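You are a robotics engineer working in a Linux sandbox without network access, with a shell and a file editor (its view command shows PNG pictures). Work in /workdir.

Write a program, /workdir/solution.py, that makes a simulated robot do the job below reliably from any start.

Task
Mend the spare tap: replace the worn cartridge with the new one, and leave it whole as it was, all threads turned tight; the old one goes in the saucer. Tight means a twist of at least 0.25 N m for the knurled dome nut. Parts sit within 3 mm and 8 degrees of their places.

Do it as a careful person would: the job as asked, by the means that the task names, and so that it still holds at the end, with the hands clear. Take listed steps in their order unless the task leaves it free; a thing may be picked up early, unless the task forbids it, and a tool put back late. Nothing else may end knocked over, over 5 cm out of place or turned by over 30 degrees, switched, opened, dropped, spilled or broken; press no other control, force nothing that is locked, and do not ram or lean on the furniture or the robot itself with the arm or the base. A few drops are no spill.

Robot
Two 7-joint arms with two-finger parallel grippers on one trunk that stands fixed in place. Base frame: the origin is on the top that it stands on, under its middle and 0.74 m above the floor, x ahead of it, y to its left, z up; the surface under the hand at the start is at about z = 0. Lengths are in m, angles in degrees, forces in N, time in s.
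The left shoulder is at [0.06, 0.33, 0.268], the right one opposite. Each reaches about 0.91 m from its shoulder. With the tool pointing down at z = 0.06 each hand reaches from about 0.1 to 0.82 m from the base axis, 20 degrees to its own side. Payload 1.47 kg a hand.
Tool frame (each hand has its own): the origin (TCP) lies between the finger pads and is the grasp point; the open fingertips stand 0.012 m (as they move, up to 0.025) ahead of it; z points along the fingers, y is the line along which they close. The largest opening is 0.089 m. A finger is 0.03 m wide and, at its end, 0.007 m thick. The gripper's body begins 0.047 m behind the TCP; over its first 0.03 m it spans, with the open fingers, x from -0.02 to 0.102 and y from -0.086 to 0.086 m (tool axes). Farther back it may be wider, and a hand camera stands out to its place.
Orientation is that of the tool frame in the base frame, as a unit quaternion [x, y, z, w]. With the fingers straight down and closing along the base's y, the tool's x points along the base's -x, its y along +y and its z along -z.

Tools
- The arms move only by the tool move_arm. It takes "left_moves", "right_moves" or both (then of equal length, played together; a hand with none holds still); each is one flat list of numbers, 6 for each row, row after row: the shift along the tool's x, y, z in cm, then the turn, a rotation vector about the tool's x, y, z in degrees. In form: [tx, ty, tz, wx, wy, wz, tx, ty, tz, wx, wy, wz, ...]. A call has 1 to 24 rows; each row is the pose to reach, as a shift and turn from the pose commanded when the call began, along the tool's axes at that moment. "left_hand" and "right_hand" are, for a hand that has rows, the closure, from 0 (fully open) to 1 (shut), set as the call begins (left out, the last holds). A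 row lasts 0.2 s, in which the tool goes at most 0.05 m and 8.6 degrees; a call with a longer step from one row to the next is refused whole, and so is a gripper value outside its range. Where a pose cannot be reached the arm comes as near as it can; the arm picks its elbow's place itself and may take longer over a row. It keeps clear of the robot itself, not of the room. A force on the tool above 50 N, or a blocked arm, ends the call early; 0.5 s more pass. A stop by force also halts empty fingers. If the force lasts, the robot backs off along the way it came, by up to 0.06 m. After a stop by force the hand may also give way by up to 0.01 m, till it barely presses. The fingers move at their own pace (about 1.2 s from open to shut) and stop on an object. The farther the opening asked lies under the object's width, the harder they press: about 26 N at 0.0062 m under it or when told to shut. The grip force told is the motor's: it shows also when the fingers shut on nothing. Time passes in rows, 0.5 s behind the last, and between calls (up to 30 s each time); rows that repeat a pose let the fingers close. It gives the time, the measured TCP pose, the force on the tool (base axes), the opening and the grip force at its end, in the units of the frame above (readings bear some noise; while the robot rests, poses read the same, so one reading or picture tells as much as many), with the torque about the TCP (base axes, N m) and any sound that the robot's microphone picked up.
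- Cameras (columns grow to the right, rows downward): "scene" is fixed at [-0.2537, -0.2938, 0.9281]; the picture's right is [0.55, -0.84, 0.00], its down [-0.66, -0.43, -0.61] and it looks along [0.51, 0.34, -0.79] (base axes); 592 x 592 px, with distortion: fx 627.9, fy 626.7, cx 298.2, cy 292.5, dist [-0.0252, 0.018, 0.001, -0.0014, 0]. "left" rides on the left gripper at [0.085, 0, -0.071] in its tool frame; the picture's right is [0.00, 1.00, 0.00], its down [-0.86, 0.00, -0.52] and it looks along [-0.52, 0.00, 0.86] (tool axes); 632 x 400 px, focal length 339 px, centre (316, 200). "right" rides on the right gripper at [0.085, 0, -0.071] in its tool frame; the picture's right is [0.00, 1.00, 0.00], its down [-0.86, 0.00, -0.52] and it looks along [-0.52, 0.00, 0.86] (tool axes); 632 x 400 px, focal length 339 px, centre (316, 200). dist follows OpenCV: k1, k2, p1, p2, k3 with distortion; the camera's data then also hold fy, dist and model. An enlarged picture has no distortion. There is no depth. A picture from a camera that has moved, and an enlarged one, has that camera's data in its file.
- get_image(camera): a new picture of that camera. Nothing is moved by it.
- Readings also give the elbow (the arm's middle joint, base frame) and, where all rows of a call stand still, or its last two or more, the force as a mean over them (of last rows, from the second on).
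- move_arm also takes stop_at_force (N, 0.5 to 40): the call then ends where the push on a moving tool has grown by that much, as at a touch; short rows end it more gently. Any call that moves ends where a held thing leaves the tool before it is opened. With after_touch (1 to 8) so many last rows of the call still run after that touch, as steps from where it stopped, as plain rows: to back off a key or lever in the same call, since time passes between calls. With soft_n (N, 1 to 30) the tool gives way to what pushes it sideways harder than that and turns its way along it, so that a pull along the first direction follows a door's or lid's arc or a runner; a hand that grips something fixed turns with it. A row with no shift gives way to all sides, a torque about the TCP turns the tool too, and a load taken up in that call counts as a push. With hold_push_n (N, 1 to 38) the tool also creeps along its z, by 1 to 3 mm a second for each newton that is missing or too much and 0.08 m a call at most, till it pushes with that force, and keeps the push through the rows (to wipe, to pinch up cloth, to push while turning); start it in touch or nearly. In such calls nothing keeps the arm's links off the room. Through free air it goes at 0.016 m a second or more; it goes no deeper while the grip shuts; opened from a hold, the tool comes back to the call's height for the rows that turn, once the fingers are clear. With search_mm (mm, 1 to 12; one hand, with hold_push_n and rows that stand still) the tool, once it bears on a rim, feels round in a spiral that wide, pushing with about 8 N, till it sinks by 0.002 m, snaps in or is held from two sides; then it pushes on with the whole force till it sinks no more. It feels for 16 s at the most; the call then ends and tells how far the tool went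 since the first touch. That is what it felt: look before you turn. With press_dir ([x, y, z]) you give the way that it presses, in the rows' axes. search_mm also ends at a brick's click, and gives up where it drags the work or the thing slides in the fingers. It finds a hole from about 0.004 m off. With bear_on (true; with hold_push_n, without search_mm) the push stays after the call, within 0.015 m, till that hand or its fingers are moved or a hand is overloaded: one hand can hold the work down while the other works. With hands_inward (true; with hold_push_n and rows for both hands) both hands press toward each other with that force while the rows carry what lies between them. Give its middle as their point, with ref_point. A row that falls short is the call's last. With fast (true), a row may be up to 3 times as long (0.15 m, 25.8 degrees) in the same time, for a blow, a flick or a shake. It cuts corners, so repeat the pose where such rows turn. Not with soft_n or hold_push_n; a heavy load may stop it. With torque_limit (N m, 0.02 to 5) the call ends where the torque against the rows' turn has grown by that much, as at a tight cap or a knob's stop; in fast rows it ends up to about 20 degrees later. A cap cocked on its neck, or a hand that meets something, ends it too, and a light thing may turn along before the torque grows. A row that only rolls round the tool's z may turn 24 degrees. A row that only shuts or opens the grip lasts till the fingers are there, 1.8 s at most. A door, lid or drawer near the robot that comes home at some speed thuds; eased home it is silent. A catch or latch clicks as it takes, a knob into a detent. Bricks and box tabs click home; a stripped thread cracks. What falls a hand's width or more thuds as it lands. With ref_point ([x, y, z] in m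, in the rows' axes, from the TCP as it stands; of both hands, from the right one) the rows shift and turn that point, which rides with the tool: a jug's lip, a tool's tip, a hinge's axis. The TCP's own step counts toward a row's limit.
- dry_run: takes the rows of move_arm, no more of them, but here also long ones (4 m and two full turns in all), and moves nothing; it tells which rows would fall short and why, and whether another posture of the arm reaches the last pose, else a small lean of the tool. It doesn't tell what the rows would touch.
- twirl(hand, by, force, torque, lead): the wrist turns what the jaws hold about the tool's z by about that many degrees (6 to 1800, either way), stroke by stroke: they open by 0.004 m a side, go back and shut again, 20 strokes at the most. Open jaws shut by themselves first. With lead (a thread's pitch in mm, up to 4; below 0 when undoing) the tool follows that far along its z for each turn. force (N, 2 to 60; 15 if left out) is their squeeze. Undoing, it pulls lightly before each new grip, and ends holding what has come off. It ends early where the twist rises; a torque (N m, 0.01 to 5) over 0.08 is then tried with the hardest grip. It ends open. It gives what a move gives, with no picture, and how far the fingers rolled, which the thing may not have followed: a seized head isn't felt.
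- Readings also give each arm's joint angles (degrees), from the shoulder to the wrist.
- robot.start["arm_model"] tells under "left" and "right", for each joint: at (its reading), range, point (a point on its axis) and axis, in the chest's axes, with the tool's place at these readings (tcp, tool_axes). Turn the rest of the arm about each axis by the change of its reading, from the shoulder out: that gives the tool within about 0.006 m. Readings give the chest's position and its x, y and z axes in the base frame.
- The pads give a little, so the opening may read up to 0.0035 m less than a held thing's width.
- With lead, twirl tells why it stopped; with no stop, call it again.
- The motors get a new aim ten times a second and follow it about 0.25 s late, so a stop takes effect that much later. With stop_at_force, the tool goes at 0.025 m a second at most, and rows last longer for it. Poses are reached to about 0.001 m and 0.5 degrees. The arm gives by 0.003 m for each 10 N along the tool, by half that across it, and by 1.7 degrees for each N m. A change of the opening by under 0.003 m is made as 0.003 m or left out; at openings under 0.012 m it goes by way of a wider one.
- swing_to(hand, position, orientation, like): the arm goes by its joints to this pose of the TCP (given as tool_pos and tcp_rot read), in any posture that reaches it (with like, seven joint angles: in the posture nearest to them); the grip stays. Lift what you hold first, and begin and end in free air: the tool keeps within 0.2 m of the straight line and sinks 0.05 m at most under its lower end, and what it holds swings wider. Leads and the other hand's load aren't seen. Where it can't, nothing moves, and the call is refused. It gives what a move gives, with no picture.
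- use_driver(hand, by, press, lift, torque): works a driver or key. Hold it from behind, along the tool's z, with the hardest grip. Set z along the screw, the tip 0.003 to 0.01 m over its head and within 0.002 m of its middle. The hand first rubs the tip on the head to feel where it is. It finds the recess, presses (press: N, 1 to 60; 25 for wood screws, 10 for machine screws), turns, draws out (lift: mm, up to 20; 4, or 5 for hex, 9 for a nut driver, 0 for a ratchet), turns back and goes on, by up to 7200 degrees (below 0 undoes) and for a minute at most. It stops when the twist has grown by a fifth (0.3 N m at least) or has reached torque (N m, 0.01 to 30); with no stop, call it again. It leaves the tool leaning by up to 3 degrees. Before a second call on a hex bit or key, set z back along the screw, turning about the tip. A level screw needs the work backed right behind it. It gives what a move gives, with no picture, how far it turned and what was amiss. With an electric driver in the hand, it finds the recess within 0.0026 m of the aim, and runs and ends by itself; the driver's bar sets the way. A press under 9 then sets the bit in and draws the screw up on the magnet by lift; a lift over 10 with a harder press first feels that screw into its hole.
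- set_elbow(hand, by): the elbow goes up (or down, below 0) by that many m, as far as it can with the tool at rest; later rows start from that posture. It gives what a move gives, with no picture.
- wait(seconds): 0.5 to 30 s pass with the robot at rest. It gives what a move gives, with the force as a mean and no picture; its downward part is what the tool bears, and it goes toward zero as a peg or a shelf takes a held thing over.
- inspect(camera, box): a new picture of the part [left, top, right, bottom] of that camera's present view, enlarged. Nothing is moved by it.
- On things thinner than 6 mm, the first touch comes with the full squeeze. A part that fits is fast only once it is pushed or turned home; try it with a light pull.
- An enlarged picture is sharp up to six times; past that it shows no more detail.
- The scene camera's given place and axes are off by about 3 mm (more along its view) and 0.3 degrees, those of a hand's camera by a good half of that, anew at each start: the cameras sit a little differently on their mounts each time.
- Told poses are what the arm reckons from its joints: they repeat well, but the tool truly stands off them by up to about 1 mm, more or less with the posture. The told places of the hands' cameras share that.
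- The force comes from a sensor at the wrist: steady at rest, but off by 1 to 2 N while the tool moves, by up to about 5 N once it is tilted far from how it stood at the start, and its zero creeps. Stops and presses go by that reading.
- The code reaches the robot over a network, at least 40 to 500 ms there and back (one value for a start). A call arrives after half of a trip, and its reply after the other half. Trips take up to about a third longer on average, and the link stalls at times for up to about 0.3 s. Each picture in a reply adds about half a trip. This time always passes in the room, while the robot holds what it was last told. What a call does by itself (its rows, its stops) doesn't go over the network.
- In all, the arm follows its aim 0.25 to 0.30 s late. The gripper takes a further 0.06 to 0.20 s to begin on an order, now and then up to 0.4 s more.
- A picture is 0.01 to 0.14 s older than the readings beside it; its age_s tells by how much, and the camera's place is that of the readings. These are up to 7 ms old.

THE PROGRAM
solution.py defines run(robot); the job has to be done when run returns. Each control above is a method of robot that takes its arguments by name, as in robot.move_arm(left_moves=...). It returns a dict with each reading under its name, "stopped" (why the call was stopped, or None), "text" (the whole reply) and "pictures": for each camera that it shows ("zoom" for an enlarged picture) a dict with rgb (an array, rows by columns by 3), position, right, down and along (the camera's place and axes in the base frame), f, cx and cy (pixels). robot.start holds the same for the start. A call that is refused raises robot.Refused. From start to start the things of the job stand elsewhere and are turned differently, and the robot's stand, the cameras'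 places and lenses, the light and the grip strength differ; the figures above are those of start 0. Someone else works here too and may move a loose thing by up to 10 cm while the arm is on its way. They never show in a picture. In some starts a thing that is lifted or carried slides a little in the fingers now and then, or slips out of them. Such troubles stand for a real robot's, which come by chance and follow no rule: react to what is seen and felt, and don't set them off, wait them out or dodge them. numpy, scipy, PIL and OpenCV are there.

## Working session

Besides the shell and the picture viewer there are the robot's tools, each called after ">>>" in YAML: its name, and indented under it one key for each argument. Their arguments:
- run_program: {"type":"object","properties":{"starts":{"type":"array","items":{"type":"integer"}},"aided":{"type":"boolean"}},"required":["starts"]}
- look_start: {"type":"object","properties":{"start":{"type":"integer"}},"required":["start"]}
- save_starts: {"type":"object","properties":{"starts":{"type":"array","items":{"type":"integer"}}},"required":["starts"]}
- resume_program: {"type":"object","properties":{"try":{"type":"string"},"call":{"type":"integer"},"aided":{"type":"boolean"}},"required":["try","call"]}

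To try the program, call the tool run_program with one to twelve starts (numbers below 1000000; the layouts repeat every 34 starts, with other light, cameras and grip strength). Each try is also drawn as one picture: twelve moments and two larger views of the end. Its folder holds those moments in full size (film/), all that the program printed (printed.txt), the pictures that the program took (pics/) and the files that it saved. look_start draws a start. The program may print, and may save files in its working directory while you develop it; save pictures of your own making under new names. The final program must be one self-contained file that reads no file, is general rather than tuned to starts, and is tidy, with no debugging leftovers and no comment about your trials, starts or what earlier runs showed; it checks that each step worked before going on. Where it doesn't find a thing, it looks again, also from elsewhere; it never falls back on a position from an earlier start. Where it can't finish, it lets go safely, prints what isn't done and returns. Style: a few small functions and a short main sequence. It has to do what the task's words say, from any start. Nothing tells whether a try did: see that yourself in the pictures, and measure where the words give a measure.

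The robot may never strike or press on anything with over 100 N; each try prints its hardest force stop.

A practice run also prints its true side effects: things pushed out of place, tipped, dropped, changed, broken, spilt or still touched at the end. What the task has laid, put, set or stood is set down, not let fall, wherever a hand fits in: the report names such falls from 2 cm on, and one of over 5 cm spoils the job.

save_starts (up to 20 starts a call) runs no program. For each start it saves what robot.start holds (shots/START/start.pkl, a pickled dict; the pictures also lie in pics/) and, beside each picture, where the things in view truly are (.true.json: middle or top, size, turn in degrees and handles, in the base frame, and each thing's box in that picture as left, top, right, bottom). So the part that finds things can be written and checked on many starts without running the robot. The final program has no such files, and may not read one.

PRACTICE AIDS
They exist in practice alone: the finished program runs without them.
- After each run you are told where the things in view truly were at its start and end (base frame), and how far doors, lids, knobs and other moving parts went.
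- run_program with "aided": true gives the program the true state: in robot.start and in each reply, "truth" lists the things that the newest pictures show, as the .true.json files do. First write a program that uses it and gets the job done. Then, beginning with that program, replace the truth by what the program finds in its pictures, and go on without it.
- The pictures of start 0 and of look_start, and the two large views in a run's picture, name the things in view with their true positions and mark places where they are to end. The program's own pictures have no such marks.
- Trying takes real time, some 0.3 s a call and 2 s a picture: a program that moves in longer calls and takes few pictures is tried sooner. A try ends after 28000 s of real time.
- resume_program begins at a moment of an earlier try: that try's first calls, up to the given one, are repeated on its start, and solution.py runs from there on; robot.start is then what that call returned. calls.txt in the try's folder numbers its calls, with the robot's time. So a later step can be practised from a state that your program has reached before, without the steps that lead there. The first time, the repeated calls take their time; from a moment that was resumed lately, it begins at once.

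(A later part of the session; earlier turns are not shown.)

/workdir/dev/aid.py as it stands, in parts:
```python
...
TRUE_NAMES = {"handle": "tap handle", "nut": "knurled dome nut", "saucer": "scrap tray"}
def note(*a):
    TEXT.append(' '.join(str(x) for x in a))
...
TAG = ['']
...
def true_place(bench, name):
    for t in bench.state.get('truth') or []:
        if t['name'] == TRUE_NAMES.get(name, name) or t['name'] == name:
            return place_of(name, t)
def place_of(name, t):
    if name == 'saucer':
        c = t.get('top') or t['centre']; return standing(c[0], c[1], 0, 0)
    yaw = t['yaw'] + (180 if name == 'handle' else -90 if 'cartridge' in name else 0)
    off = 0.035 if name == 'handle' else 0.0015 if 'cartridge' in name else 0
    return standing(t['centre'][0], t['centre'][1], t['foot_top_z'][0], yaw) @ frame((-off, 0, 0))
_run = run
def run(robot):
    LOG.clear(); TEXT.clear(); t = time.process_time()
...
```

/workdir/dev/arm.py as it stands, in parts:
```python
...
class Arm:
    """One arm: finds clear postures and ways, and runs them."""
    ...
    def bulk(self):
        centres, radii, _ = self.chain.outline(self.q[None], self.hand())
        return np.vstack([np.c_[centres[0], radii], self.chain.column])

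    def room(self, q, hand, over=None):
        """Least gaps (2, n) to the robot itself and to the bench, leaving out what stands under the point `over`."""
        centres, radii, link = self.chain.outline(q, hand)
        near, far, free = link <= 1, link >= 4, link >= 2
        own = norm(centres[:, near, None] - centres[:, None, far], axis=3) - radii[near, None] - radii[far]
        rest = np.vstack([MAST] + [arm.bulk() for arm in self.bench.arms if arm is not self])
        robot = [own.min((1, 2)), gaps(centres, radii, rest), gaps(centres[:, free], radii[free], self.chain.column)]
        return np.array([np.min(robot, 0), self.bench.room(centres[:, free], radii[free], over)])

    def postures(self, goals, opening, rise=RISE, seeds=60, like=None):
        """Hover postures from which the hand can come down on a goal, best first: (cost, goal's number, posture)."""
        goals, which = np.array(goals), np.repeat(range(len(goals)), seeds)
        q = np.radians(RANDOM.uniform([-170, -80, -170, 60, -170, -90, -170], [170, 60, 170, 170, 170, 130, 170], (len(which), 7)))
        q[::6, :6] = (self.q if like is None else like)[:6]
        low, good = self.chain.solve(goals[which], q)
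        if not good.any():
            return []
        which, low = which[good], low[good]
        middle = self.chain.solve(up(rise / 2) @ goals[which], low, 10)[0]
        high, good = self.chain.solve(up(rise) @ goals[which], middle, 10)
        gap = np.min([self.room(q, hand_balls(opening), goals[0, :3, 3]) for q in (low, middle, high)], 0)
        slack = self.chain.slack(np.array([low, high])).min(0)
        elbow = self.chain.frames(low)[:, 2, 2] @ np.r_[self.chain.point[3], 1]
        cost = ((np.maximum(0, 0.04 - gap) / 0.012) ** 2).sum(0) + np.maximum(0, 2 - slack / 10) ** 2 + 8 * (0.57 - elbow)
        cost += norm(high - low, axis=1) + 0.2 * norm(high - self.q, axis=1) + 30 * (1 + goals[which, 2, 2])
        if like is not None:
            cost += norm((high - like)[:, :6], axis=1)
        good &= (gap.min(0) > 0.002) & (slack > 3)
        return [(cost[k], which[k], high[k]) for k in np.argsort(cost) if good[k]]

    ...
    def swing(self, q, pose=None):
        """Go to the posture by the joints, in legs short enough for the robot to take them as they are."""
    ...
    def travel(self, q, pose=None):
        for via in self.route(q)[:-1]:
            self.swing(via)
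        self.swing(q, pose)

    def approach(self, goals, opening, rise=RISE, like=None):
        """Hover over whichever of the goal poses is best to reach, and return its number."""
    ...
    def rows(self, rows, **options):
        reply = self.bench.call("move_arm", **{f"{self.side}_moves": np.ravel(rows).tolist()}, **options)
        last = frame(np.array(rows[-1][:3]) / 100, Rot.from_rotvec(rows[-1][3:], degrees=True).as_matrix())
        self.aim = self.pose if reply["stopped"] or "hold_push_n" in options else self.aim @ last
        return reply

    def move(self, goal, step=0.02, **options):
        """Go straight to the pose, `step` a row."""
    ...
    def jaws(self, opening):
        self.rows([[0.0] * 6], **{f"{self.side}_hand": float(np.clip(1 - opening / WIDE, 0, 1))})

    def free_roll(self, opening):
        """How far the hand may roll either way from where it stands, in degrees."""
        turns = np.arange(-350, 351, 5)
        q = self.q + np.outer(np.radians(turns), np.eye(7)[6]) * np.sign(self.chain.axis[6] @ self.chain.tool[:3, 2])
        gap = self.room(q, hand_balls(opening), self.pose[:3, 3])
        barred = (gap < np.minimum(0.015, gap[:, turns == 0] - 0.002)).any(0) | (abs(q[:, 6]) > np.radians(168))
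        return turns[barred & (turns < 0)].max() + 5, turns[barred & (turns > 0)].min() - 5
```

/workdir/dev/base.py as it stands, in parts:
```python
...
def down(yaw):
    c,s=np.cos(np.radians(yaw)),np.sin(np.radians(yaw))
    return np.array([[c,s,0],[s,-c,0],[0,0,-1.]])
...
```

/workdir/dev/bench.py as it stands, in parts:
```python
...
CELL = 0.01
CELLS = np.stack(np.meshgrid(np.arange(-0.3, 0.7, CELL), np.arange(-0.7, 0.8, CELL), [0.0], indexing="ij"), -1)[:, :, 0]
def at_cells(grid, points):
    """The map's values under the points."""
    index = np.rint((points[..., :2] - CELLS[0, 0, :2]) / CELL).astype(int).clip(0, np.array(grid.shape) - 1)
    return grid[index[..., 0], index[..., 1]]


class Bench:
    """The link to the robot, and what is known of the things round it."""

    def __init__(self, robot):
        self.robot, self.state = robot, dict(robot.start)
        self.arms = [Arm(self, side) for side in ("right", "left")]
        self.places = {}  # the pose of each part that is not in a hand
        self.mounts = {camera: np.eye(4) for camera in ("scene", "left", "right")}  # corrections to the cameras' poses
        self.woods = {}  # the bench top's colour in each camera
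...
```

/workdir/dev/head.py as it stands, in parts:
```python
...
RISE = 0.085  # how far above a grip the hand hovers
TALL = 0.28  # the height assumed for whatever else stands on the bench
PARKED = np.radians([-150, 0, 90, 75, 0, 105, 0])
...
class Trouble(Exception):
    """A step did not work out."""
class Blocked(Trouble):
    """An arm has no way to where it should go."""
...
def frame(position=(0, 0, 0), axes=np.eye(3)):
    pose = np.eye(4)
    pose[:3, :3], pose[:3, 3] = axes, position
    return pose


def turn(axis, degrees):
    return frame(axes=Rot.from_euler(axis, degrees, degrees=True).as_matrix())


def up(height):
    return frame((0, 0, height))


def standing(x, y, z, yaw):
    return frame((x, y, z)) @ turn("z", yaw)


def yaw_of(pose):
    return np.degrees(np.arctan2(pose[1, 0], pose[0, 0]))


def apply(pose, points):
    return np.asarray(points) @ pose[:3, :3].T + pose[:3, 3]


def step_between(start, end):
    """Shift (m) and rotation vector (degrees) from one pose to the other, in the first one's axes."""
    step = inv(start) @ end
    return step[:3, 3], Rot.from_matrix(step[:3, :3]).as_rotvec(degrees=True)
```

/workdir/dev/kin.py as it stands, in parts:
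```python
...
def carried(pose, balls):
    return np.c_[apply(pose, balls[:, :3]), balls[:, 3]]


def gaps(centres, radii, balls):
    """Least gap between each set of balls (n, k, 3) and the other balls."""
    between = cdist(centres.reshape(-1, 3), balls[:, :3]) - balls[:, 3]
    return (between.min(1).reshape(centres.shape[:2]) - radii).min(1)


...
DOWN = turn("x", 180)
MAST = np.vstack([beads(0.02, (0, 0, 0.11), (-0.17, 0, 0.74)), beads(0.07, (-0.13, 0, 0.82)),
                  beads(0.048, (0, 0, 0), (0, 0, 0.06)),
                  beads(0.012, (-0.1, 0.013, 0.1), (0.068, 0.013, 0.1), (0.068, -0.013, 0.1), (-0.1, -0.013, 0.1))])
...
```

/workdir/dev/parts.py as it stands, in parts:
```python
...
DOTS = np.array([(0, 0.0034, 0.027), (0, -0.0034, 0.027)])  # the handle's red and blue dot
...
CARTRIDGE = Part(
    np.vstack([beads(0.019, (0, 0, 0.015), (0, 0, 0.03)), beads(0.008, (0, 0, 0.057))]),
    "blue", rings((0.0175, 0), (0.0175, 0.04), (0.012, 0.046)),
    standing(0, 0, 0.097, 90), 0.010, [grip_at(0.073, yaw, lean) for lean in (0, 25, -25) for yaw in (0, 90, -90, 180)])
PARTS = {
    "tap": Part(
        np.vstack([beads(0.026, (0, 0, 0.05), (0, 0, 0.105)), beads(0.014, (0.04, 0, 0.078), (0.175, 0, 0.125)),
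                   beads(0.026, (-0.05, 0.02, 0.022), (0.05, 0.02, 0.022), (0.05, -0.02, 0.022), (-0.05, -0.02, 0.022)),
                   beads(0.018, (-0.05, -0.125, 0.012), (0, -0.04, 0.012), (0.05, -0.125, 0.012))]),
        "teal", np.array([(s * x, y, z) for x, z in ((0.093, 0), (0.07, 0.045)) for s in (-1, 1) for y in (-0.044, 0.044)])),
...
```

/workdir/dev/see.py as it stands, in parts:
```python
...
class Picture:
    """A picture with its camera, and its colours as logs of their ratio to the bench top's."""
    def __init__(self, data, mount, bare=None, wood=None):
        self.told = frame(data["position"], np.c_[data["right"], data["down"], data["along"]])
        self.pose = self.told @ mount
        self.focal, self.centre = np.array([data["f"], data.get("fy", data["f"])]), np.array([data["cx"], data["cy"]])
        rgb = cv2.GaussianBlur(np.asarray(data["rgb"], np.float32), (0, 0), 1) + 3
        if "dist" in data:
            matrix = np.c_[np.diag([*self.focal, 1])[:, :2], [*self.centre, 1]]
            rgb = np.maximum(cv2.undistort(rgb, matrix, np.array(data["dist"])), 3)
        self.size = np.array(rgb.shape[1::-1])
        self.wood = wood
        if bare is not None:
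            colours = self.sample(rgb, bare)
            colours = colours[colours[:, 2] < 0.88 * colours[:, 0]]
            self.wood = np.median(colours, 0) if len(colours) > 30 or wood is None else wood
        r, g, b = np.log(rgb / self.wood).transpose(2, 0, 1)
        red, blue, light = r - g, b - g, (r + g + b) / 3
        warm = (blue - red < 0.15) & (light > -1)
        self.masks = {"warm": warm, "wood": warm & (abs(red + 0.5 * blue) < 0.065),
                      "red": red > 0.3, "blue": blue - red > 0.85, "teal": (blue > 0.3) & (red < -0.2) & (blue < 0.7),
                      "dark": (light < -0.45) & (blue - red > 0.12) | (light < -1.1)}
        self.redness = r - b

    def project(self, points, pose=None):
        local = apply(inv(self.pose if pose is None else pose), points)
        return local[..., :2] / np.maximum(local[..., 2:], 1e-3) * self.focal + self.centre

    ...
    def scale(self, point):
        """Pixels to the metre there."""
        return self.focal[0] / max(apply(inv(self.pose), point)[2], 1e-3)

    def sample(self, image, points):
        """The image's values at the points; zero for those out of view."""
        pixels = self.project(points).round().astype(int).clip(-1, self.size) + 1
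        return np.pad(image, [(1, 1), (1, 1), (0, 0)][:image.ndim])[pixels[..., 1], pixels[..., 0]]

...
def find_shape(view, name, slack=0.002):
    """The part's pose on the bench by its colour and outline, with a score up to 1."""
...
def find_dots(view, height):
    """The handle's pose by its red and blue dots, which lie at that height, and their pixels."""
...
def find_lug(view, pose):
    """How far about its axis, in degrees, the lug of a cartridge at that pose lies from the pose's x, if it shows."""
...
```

View /workdir/pics/m.png

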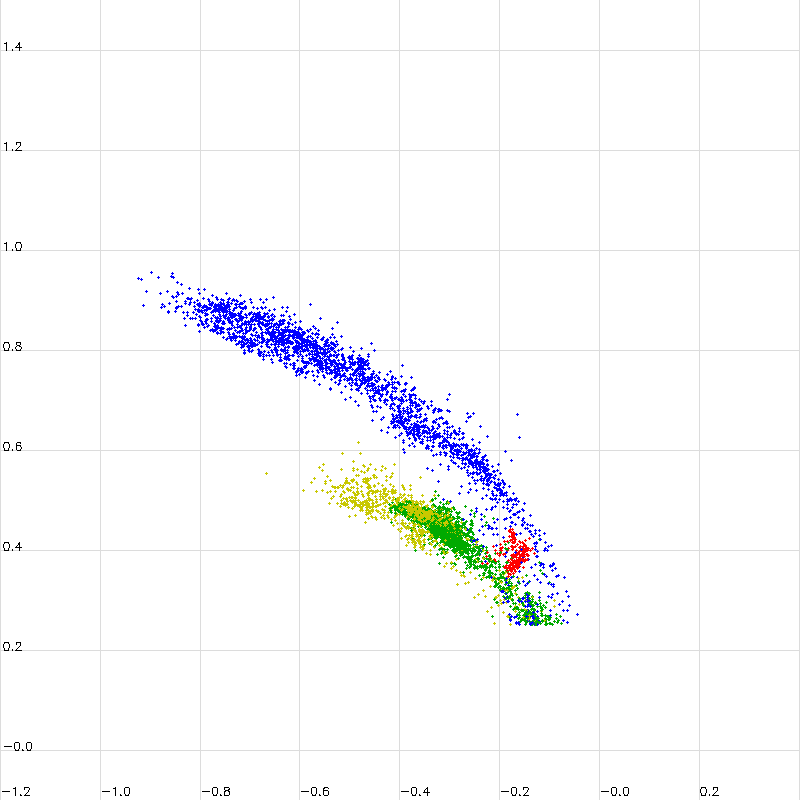

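```bash
cd /workdir && python3 - <<'E'
s=open('dev/see.py').read()
old=s[s.index('        warm = (blue - red'):s.index('        self.redness')]
new='''        warm, violet = (blue - red < 0.15) & (light > -1), blue + 0.5 * red
        self.masks = {"warm": warm, "wood": warm & (abs(red + 0.5 * blue) < 0.065), "red": red > 0.3,
                      "blue": (violet > 0.38) & (red < -0.05), "teal": (violet < 0.38) & (blue > 0.3) & (red < -0.22),
                      "dark": (light < -0.45) & (blue - red > 0.12) | (light < -1.1)}
'''
s=s.replace(old,new)
open('dev/see.py','w').write(s)
s=open('dev/bench.py').read()
s=s[:s.index('class Bench')]+'''def distance_to(cells):
    return ndimage.distance_transform_edt(~cells) * CELL


class Bench:
    """The link to the robot, and what is known of the things round it."""

    def __init__(self, robot):
        self.robot, self.state = robot, dict(robot.start)
        self.arms = [Arm(self, side) for side in ("right", "left")]
        self.places = {}  # the pose of each part that is not in a hand
        self.mounts = {camera: np.eye(4) for camera in ("scene", "left", "right")}  # corrections to the cameras' poses
        self.woods = {}  # the bench top's colour in each camera
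        self.bare = np.zeros(CELLS.shape[:2], bool)  # where the top was seen bare
        self.low = self.bare.copy()  # where the top or the floor was seen
        self.open = np.zeros(CELLS.shape[:2])  # distance to anything that may be tall

    def call(self, control, **arguments):
        try:
            reply = getattr(self.robot, control)(**arguments)
        except self.robot.Refused as refusal:
            raise Blocked(f"{control} was refused: {refusal}")
        self.state.update(reply)
        return reply

    def picture(self, camera):
        """A new picture, which also adds to the map."""
        data = self.call("get_image", camera=camera)["pictures"][camera]
        ahead = (abs(CELLS[..., 0] - 0.17) < 0.12) & (abs(CELLS[..., 1]) < 0.3)
        view = Picture(data, self.mounts[camera], CELLS[self.bare | ahead], self.woods.get(camera))
        self.woods[camera] = view.wood
        for seen, colour in ((self.bare, "wood"), (self.low, "warm")):
            seen |= view.sample(ndimage.binary_opening(view.masks[colour], np.ones((5, 5))), CELLS)
        self.chart()
        return view

    def zoom(self, camera, view, point, radius):
        """An enlarged picture of the surroundings of a point in the camera's present view."""
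        half = np.clip(radius * view.scale(point), 33, view.size.min() / 2 - 1)
        middle = np.clip(view.project(point), half, view.size - half - 1)
        box = np.r_[middle - half, middle + half].round().astype(int).tolist()
        return Picture(self.call("inspect", camera=camera, box=box)["pictures"]["zoom"], self.mounts[camera], wood=view.wood)

    def things(self):
        return np.vstack([[(9, 9, 9, 0)]] + [carried(place, PARTS[name].balls) for name, place in self.places.items()])

    def beside(self, balls):
        """How far each cell of the map lies from the balls, seen from above."""
        return (cdist(CELLS[..., :2].reshape(-1, 2), balls[:, :2]) - balls[:, 3]).min(1).reshape(self.bare.shape)

    def chart(self):
        """Whatever hides a wide patch of the top, and is not known, may be tall."""
        known = self.beside(np.vstack([self.things(), MAST[MAST[:, 2] < 0.12]] + [arm.chain.column for arm in self.arms])) < 0.04
        self.open = distance_to(ndimage.binary_opening(~(self.low | known), np.ones((5, 5))))

    def room(self, centres, radii, over=None):
        """Least gap from each set of balls to the bench and what stands on it."""
        things, x, z = self.things(), centres[..., 0], centres[..., 2]
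        free = [np.maximum(at_cells(self.open, centres), z - TALL), x + 0.26, 0.58 - x]
        if over is None:
            free.append(z)
        else:
            things = things[norm(things[:, :2] - over[:2], axis=1) > 0.025]
        return np.minimum((np.min(free, 0) - radii).min(1), gaps(centres, radii, things))

    def free_spots(self, arms):
        """Points of the bare top with room round them that the arms reach with ease, best first."""
        edge = distance_to(ndimage.binary_opening(~self.bare, np.ones((2, 2))))
        clear = np.minimum(self.beside(np.vstack([self.things(), MAST])), self.open)
        merit = np.minimum(edge, 0.09) + np.minimum(clear, 0.13) - 0.1 * norm(CELLS - self.places["tap"][:3, 3], axis=2)
        for arm in arms:
            merit -= np.maximum(0, abs(norm(CELLS - arm.chain.column[0, :3], axis=2) - 0.42) - 0.15)
        merit[(edge < 0.045) | (clear < 0.06)] = -9
        while merit.max() > -9:
            spot = CELLS[np.unravel_index(merit.argmax(), merit.shape)]
            merit[norm(CELLS - spot, axis=2) < 0.05] = -9
            yield spot


'''
open('dev/bench.py','w').write(s)
E
cat > dev/job.py <<'E'
# ---------------------------------------------------------------- looking round

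def look_down(arm, x, y):
    """Hold the hand's camera over a point of the bench, looking straight down."""
    arm.approach([standing(x, y, 0.52, 180) @ DOWN @ turn("y", 31) @ frame((-0.085, 0, 0.071))], arm["opening"], rise=0)


def measure(bench, camera, view, name):
    """Find the part in the view and measure it in an enlarged picture; its pose, or None."""
    old = bench.places.get(name)
    if name == "handle":
        height = old[2, 3] + DOTS[0, 2]
        rough = find_dots(view, height)[0]
        middle = apply(old if rough is None else rough, DOTS).mean(0)
        return find_dots(bench.zoom(camera, view, middle, 0.025), height)[0]
    pose, score = find_shape(view, name)
    if score < 0.35:
        return None
    if name in ("tap", "saucer"):
        return pose
    close = bench.zoom(camera, view, apply(pose, (0, 0, 0.025)), 0.04)
    fine, score = find_shape(close, name, 0.0005)
    pose = fine if score > 0.3 else pose
    if name == "nut":
        return pose @ turn("z", yaw_of(old))
    yaw = find_lug(close, pose)
    if yaw is None:
        dx, dy = pose[:2, 3] - view.pose[:2, 3]
        unmoved = old is not None and norm(old[:2, 3] - pose[:2, 3]) < 0.008
        yaw = yaw_of(old) if unmoved else np.degrees(np.arctan2(dy, dx))
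    return pose @ turn("z", yaw)


def survey(bench):
    """Find the tap, the saucer and the new cartridge, from further places if need be."""
    wanted = ("tap", "saucer", "new cartridge")
    for x, y in ((0.2, 0.18), (0.27, 0.42), (0.12, 0.12)):
        for arm in sorted(bench.arms, key=lambda arm: abs(arm.pose[1, 3])):
            arm.jaws(0.015)
            try:
                look_down(arm, x, y if arm.side == "left" else -y)
            except Blocked:
                pass
        views = {camera: bench.picture(camera) for camera in ("left", "right", "scene")}
        for name in wanted:
            for camera in sorted(views, key=lambda camera: (camera == "scene") - find_shape(views[camera], name)[1]):
                pose = measure(bench, camera, views[camera], name)
                if pose is not None and name == "tap":
                    height = PARTS["handle"].seat[2, 3] + DOTS[0, 2]
                    pose = find_dots(bench.zoom(camera, views[camera], apply(pose, (0, 0, height)), 0.04), height)[0]
                if pose is not None:
                    bench.places[name] = pose
                    break
        if all(name in bench.places for name in wanted):
            set_tap(bench, bench.places["tap"])
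            return bench.chart()
    raise Trouble("not found: " + ", ".join(name for name in wanted if name not in bench.places))


def set_tap(bench, handle):
    bench.places["tap"] = handle @ inv(PARTS["handle"].seat)
    for name in ("handle", "nut", "worn cartridge"):
        bench.places[name] = seat_of(bench, name)


def seat_of(bench, name):
    return bench.places["tap"] @ PARTS[name].seat


def choose_arm(bench):
    """The arm that has most room at the tap, the cartridge and the saucer."""
    def cost(arm):
        goals = [[bench.places[name] @ grip for grip in PARTS[name].grips] for name in ("nut", "new cartridge")]
        goals.append([bench.places["saucer"] @ grip for grip in CARTRIDGE.grips])
        ways = [arm.postures(poses, opening, alone=True) for poses, opening in zip(goals, (0.065, 0.03, 0.03))]
        return sum(way[0][0] if way else penalty for way, penalty in zip(ways, (99, 20, 40)))

    return min(bench.arms, key=cost)


def make_way(arm):
    """Park the other arm."""
    for other in arm.bench.arms:
        if other is not arm and norm(other.pose[:3, 3] - other.chain.poses(PARKED[None])[0, :3, 3]) > 0.02:
            other.travel(PARKED)


def calibrate(arm):
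    """Look at the handle's dots with the wrist rolled several ways: this tells how the camera sits, and where the tap is."""
    bench, handle = arm.bench, arm.bench.places["handle"]
    arm.jaws(0.065)
    arm.approach([handle @ grip for grip in PARTS["handle"].grips], 0.065)
    arm.at_tap, hover, sights = arm.q, arm.aim, []
    low, high = arm.free_roll(0.065)
    first = max(low, min(-120, high - 240))
    for roll in (first, min(high, first + 120), min(high, first + 240), None):
        if roll is None:
            arm.swing(arm.at_tap, hover)
            arm.move(up(-0.055) @ hover, stop_at_force=8)
        else:
            arm.swing(arm.rolled(arm.at_tap, roll), hover @ turn("z", roll))
        close = bench.zoom(arm.side, bench.picture(arm.side), apply(handle, DOTS).mean(0), 0.015)
        pixels = find_dots(close, apply(handle, DOTS)[0, 2])[1]
        if pixels is not None:
            sights.append((close, pixels))
    arm.move(hover)
    if len(sights) < 2:
        raise Trouble("the handle's dots were not seen")

    def poses(v):
        return frame(v[:3], Rot.from_rotvec(v[3:6]).as_matrix()), handle @ standing(*v[6:])

    def errors(v):
        mount, place = poses(v)
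        off = [(view.project(apply(place, DOTS), view.told @ mount) - pixels) / view.scale(place[:3, 3]) for view, pixels in sights]
        return np.r_[np.ravel(off) / 0.0001, v / [0.002, 0.002, 0.002, 0.003, 0.003, 0.003, 1, 1, 0.0007, 99]]

    bench.mounts[arm.side], handle = poses(least_squares(errors, np.zeros(10), x_scale="jac").x)
    set_tap(bench, handle)


# ---------------------------------------------------------------- handling

def on_bench(place):
    return place[2, 3] < 0.05


def take_hold(arm, name, grips=None):
    """Hover over the part, see where it stands now, come down and shut the jaws on it."""
    bench, part = arm.bench, PARTS[name]
    grips, opening = grips or part.grips, part.width + 0.018
    arm.jaws(opening)
    for _ in range(5):
        place = planned = bench.places[name]
        grip = grips[arm.approach([place @ grip for grip in grips], opening, like=None if on_bench(place) else arm.at_tap)]
        if on_bench(place):
            place = measure(bench, arm.side, bench.picture(arm.side), name)
            if place is None:
                raise Trouble(f"the {name} is not where it was")
            bench.places[name] = place
        shift, spin = step_between(planned, place)
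        if norm(shift) < 0.012 and norm(spin) < 15:
            break
    else:
        raise Trouble(f"the {name} was never found twice in one place")
    arm.move(up(0.05) @ place @ grip)
    if arm.move(place @ grip, stop_at_force=8)["stopped"]:
        raise Trouble(f"the fingers met something on the way down to the {name}")
    arm.jaws(0)
    arm.holds, arm.grip = name, inv(bench.places.pop(name)) @ arm.pose
    check_hold(arm)


def check_hold(arm):
    if abs(arm["opening"] - PARTS[arm.holds].width) > 0.003:
        name, arm.holds = arm.holds, None
        raise Trouble(f"the {name} is not in the jaws")


def lift(arm):
    """Draw the part straight up, slowly at first."""
    start = arm.pose
    if arm.move(up(0.03) @ start, step=0.004, stop_at_force=20)["stopped"]:
        raise Trouble(f"the {arm.holds} does not come up")
    arm.move(up(RISE) @ start)
    check_hold(arm)


def carry_over(arm, places, like=None):
    """Bring the held part over one of the places, and return that one."""
    place = places[arm.approach([place @ arm.grip for place in places], PARTS[arm.holds].width + 0.018, like=like)]
    check_hold(arm)
    return place


def feel_down(arm, place, start, force=3):
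    """Lower the held part toward the place till it touches; how far above the place it then is."""
    goal = place @ arm.grip
    if not arm.move(up(start) @ goal, stop_at_force=6)["stopped"]:
        if not arm.move(up(-0.006) @ goal, step=0.0015, stop_at_force=force)["stopped"]:
            return -np.inf
    return arm.pose[2, 3] - goal[2, 3]


def let_go(arm, place):
    name, arm.holds = arm.holds, None
    arm.bench.places[name] = place
    arm.jaws(PARTS[name].width + 0.018)
    arm.move(up(RISE) @ arm.pose)


def set_down(arm, place):
    """Lower the part that hovers over the place, and let go if it meets the surface there."""
    if abs(feel_down(arm, place, 0.008)) > 0.012:
        arm.move(up(RISE) @ place @ arm.grip)
        return False
    let_go(arm, place)
    return True


def put_aside(arm, arms=None):
    """Stand the held part on a free spot of the bench."""
    for _, spot in zip(range(6), arm.bench.free_spots(arms or [arm])):
        try:
            place = carry_over(arm, [standing(*spot, yaw) for yaw in range(0, 360, 45)])
        except Blocked:
            continue
        if set_down(arm, place):
            return
    raise Trouble(f"there is no free spot for the {arm.holds}")


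def insert(arm, mouth, within):
    """Lower the held part into its seat; where it catches on the mouth, feel round for the way in."""
    seat = carry_over(arm, [seat_of(arm.bench, arm.holds)], arm.at_tap)
    height = feel_down(arm, seat, mouth + 0.006)
    if height > within:
        arm.rows([[0.0] * 6] * 3, hold_push_n=10, search_mm=4, press_dir=(-arm.pose[2, :3]).tolist())
        height = arm.pose[2, 3] - (seat @ arm.grip)[2, 3]
    if not -0.004 < height < within:
        arm.move(up(RISE) @ seat @ arm.grip, step=0.005)
        raise Trouble(f"the {arm.holds} does not go in")
    return seat


def wind_back(arm, way):
    """Open, roll back as far as there is room, and shut again; how far the hand can then roll that way."""
    opening, pose = PARTS["nut"].width + 0.014, arm.pose
    arm.jaws(opening)
    low, high = arm.free_roll(opening)
    back = min(high, low + 300) if way < 0 else max(low, high - 300)
    arm.roll(back, sink=arm.aim[2, 3] - pose[2, 3])
    arm.jaws(0)
    check_hold(arm)
    return way * min(high - low, 300)


# ---------------------------------------------------------------- the steps

def take_off_handle(arm):
    take_hold(arm, "handle")
    lift(arm)
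    put_aside(arm)


def take_off_nut(arm):
    take_hold(arm, "nut")
    turned = 0
    while turned < 10 * 360:
        stroke = wind_back(arm, -1)
        arm.roll(stroke, sink=PITCH * stroke / 360)
        turned -= stroke
        if turned > 2 * 360:
            start = arm.aim
            if not arm.move(up(0.008) @ start, step=0.0015, stop_at_force=4)["stopped"]:
                arm.grip = up(PARTS["nut"].grips[0][2, 3]) @ DOWN
                lift(arm)
                return put_aside(arm)
            arm.move(start)
    raise Trouble("the nut does not come undone")


def scrap_worn(arm):
    bench = arm.bench
    take_hold(arm, "worn cartridge", CARTRIDGE.grips[:4])
    lift(arm)
    for _ in range(4):
        planned = bench.places["saucer"]
        place = carry_over(arm, [planned @ up(0.004) @ turn("z", yaw) for yaw in range(0, 360, 45)])
        seen = measure(bench, arm.side, bench.picture(arm.side), "saucer")
        if seen is None:
            raise Trouble("the saucer is not where it was")
        bench.places["saucer"] = seen
        if norm(seen[:2, 3] - planned[:2, 3]) < 0.012 and set_down(arm, place):
            return
    raise Trouble("the worn cartridge could not be set in the saucer")


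def fit_new(arm):
    take_hold(arm, "new cartridge")
    lift(arm)
    let_go(arm, insert(arm, 0.029, 0.003))


def screw_on_nut(arm):
    take_hold(arm, "nut")
    lift(arm)
    seat = seat_of(arm.bench, "nut")
    seat = carry_over(arm, [seat @ turn("z", yaw) for yaw in range(0, 360, 45)], arm.at_tap)
    feel_down(arm, seat, 0.028)
    turned = 0
    while turned < 8 * 360:
        stroke = wind_back(arm, 1)
        arm.move(up(-0.0012) @ arm.aim)
        turned += stroke
        if arm.roll(stroke, sink=PITCH * stroke / 360, torque_limit=0.2)["stopped"]:
            break
    else:
        raise Trouble("the nut does not come tight")
    for _ in range(3):
        arm.roll(4, step=1)
    let_go(arm, seat)


def fit_handle(arm):
    take_hold(arm, "handle")
    lift(arm)
    seat = insert(arm, 0.018, 0.004)
    grip = arm.grip
    let_go(arm, seat)
    arm.jaws(0)
    arm.move(up(0.034) @ seat @ grip, stop_at_force=6)
    arm.move(up(0.022) @ seat @ grip, step=0.002, stop_at_force=4)
    arm.rows([[0.0] * 6] * 8, hold_push_n=26)
    arm.move(up(RISE) @ seat @ grip)


def run(robot):
    bench = Bench(robot)
    survey(bench)
    arm = choose_arm(bench)
    make_way(arm)
    calibrate(arm)
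    for step in (take_off_handle, take_off_nut, scrap_worn, fit_new, screw_on_nut, fit_handle):
        step(arm)
    arm.move(up(0.08) @ arm.aim)
    bench.picture(arm.side)


E
python3 - <<'E'
s=open('/workdir/dev/arm.py').read()
s=s.replace("def room(self, q, hand, over=None):","def room(self, q, hand, over=None, alone=False):")
s=s.replace("[arm.bulk() for arm in self.bench.arms if arm is not self]","[arm.chain.column if alone else arm.bulk() for arm in self.bench.arms if arm is not self]")
s=s.replace("seeds=60, like=None):","seeds=60, like=None, alone=False):").replace("goals[0, :3, 3]) for q in","goals[0, :3, 3], alone) for q in")
s=s.replace('''    def free_roll(self, opening):''','''    def rolled(self, q, degrees):
        """The posture with the hand rolled about its z by the last joint alone."""
        return q + np.multiply.outer(np.radians(degrees), np.eye(7)[6]) * np.sign(self.chain.axis[6] @ self.chain.tool[:3, 2])

    def free_roll(self, opening):''')
s=s.replace("q = self.q + np.outer(np.radians(turns), np.eye(7)[6]) * np.sign(self.chain.axis[6] @ self.chain.tool[:3, 2])","q = self.rolled(self.q, turns)")
open('/workdir/dev/arm.py','w').write(s)
s=open('/workdir/dev/parts.py').read()
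s=s.replace("LUG = (","PITCH = 0.0015  # of the nut's thread\nLUG = (")
open('/workdir/dev/parts.py','w').write(s)
s=open('/workdir/dev/aid.py').read()
s=s.replace("_run = run\n",'''def tagged(fn):
    def inner(*a, **k):
        old = TAG[0]; TAG[0] = fn.__name__ + ':' + next((x for x in a[1:] if isinstance(x, str) and x in PARTS), '')
        note('##', TAG[0])
        try: return fn(*a, **k)
        except Trouble as e: note('## trouble', e); raise
        finally: TAG[0] = old
    return inner
for _n in 'survey calibrate take_hold lift carry_over put_aside insert take_off_handle take_off_nut scrap_worn fit_new screw_on_nut fit_handle'.split():
    if _n in globals(): globals()[_n] = tagged(globals()[_n])
_check = check_hold
def check_hold(arm):
    if arm.holds and (arm.holds != 'nut' or TAG[0].split(':')[0] in ('lift', 'carry_over', 'take_hold')):
        old = TAG[0]; TAG[0] = 'inhand ' + old.split(':')[0] + ' ' + arm.holds
        arm.bench.call('get_image', camera=arm.side); TAG[0] = old
        t = [t for t in arm.bench.state.get('truth') or [] if t['name'] == TRUE_NAMES.get(arm.holds, arm.holds)]
        if t:
            P = place_of(arm.holds, t[0]); B = arm.pose @ inv(arm.grip); d = arm.pose[:3, :3].T @ (P[:3, 3] - B[:3, 3])
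            note('   in hand', arm.holds, 'true-believed (tool axes, mm)', (d * 1000).round(1), 'yaw %.1f' % ((yaw_of(P) - yaw_of(B) + 180) % 360 - 180), 'tilt', t[0]['tilt'])
    _check(arm)
_measure = measure
def measure(bench, camera, view, name):
    pose = _measure(bench, camera, view, name); P = true_place(bench, 'handle' if name == 'tap' else name)
    note('   measured', name, camera, None if pose is None else (pose[:2, 3].round(4), round(yaw_of(pose), 1)), 'true', None if P is None else (P[:3, 3].round(4), round(yaw_of(P), 1)))
    return pose
_set_tap = set_tap
def set_tap(bench, handle):
    _set_tap(bench, handle); note('   tap', bench.places['tap'][:3, 3], round(yaw_of(handle), 2), {k: v[:3, 3] * 1000 for k, v in bench.mounts.items()})
_run = run
''')
open('/workdir/dev/aid.py','w').write(s)
E
./mk.sh job.py aid.py && python3 dev/t_see.py '014*' | grep -E "survey|cart" | sed 's/np.float64//g'
```

```text
014_start106 scene survey get ('tap', '-0.7,-13.7 -6.2', (0.27)) ('sau', False, 0) ('new', '9.3,-3.3', (0.92)) 0.05s
014_start106 left survey get ('tap', '0.8,-2.5 0.4', (0.88)) ('sau', array([ 0.191, -0.212]), (0.9)) ('new', '-1.0,-3.5', (0.71)) 0.05s
014_start106 right survey get ('tap', '-1.6,-0.2 -0.3', (1.0)) ('sau', '-1.5,-0.8', (1.0)) ('new', '-2.3,0.1', (0.98)) 0.03s
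014_start106 left cart get 0.1,2.6 0.9 12 13.0 0.01s
014_start106 left cart ins -0.0,2.7 0.92 14 13.0 0.01s
014_start107 scene survey get ('tap', '13.4,-12.9 -28.2', (0.42)) ('sau', False, 0) ('new', '-3.4,-1.6', (1.0)) 0.04s
014_start107 left survey get ('tap', '-1.8,-2.5 -0.2', (1.0)) ('sau', '-1.6,-1.5', (0.81)) ('new', '-3.5,-4.3', (0.69)) 0.04s
014_start107 right survey get ('tap', '-2.9,0.8 1.1', (0.6)) ('sau', '-1.3,0.6', (1.0)) ('new', '-1.4,-1.4', (0.79)) 0.04s
014_start107 left cart get 0.9,-0.4 0.98 2 1.0 0.01s
014_start107 left cart ins 0.6,-0.1 0.92 2 1.0 0.01s
014_start120 scene survey get ('tap', '-3.4,6.1 -178.7', (0.75)) ('sau', '-3.2,2.6', (0.6)) ('new', '-3.9,5.1', (0.88)) 0.06s
014_start120 left survey get ('tap', '-3.2,0.1 179.7', (0.77)) ('sau', '-0.8,-0.8', (0.59)) ('new', '-1.8,1.1', (0.83)) 0.04s
014_start120 right survey get ('tap', '27.2,-9.6 156.0', (0.27)) ('sau', None, 0) ('new', '-3.9,-45.8', (0.42)) 0.03s
014_start120 right cart get 1.0,3.4 0.79 None 124.0 0.02s
014_start120 right cart ins 0.8,2.4 0.71 None 124.0 0.02s
014_start134 scene survey get ('tap', '11.0,4.0 0.3', (0.73)) ('sau', '8.6,5.1', (0.79)) ('new', '2.0,7.5', (0.46)) 0.05s
014_start134 left survey get ('tap', '0.2,1.1 -0.0', (0.92)) ('sau', '0.3,4.2', (1.0)) ('new', '0.1,0.7', (0.81)) 0.06s
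014_start134 right survey get ('tap', '2.1,3.1 -1.1', (0.54)) ('sau', '1.5,1.3', (1.0)) ('new', '0.4,-0.1', (0.81)) 0.05s
014_start134 left cart get -0.6,-0.8 0.88 None -138.0 0.02s
014_start134 left cart ins -0.4,-0.7 0.85 None -138.0 0.02s
```

>>> run_program:
  starts: [102]
  aided: true

```text
start 102: the program ran to its end; ended at 259 s after 141 calls; force stops 0; side effects: tap dome is still touched; picture: runs/015_start102/film.png
truly, at the start (base frame, m): new cartridge middle [0.238, -0.064, 0.033], turned 96.0 degrees; knurled dome nut middle [0.17, 0.08, 0.128], turned -90.0 degrees; tap handle middle [0.17, 0.115, 0.165], turned -90.0 degrees; scrap tray top [0.19, -0.21, 0.004], turned -90.0 degrees; leaflet middle [0.439, 0.171, 0.133], turned -95.0 degrees; saucer middle [0.19, -0.21, 0.012], turned -90.0 degrees
truly, at the end (base frame, m): new cartridge middle [0.238, -0.064, 0.033], turned 96.0 degrees; knurled dome nut middle [0.287, 0.556, 0.082], turned 0.0 degrees; tap handle middle [0.023, -0.157, 0.021], turned -135.0 degrees; worn cartridge middle [0.169, 0.08, 0.13], turned -90.0 degrees; scrap tray top [0.19, -0.21, 0.004], turned -90.0 degrees; leaflet middle [0.439, 0.171, 0.133], turned -95.0 degrees
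Traceback (most recent call last):
  File "solution.py", line 1003, in run
    _run(robot)
    ~~~~^^^^^^^
  File "solution.py", line 915, in run
    step(arm)
    ~~~~^^^^^
  File "solution.py", line 975, in inner
    try: return fn(*a, **k)
                ~~^^^^^^^^^
  File "solution.py", line 848, in take_off_nut
    return put_aside(arm)
  File "solution.py", line 975, in inner
    try: return fn(*a, **k)
                ~~^^^^^^^^^
  File "solution.py", line 800, in put_aside
    raise Trouble(f"there is no free spot for the {arm.holds}")
<run_path>.Trouble: there is no free spot for the nut

calls 141 sim 259.2 cpu 29
```

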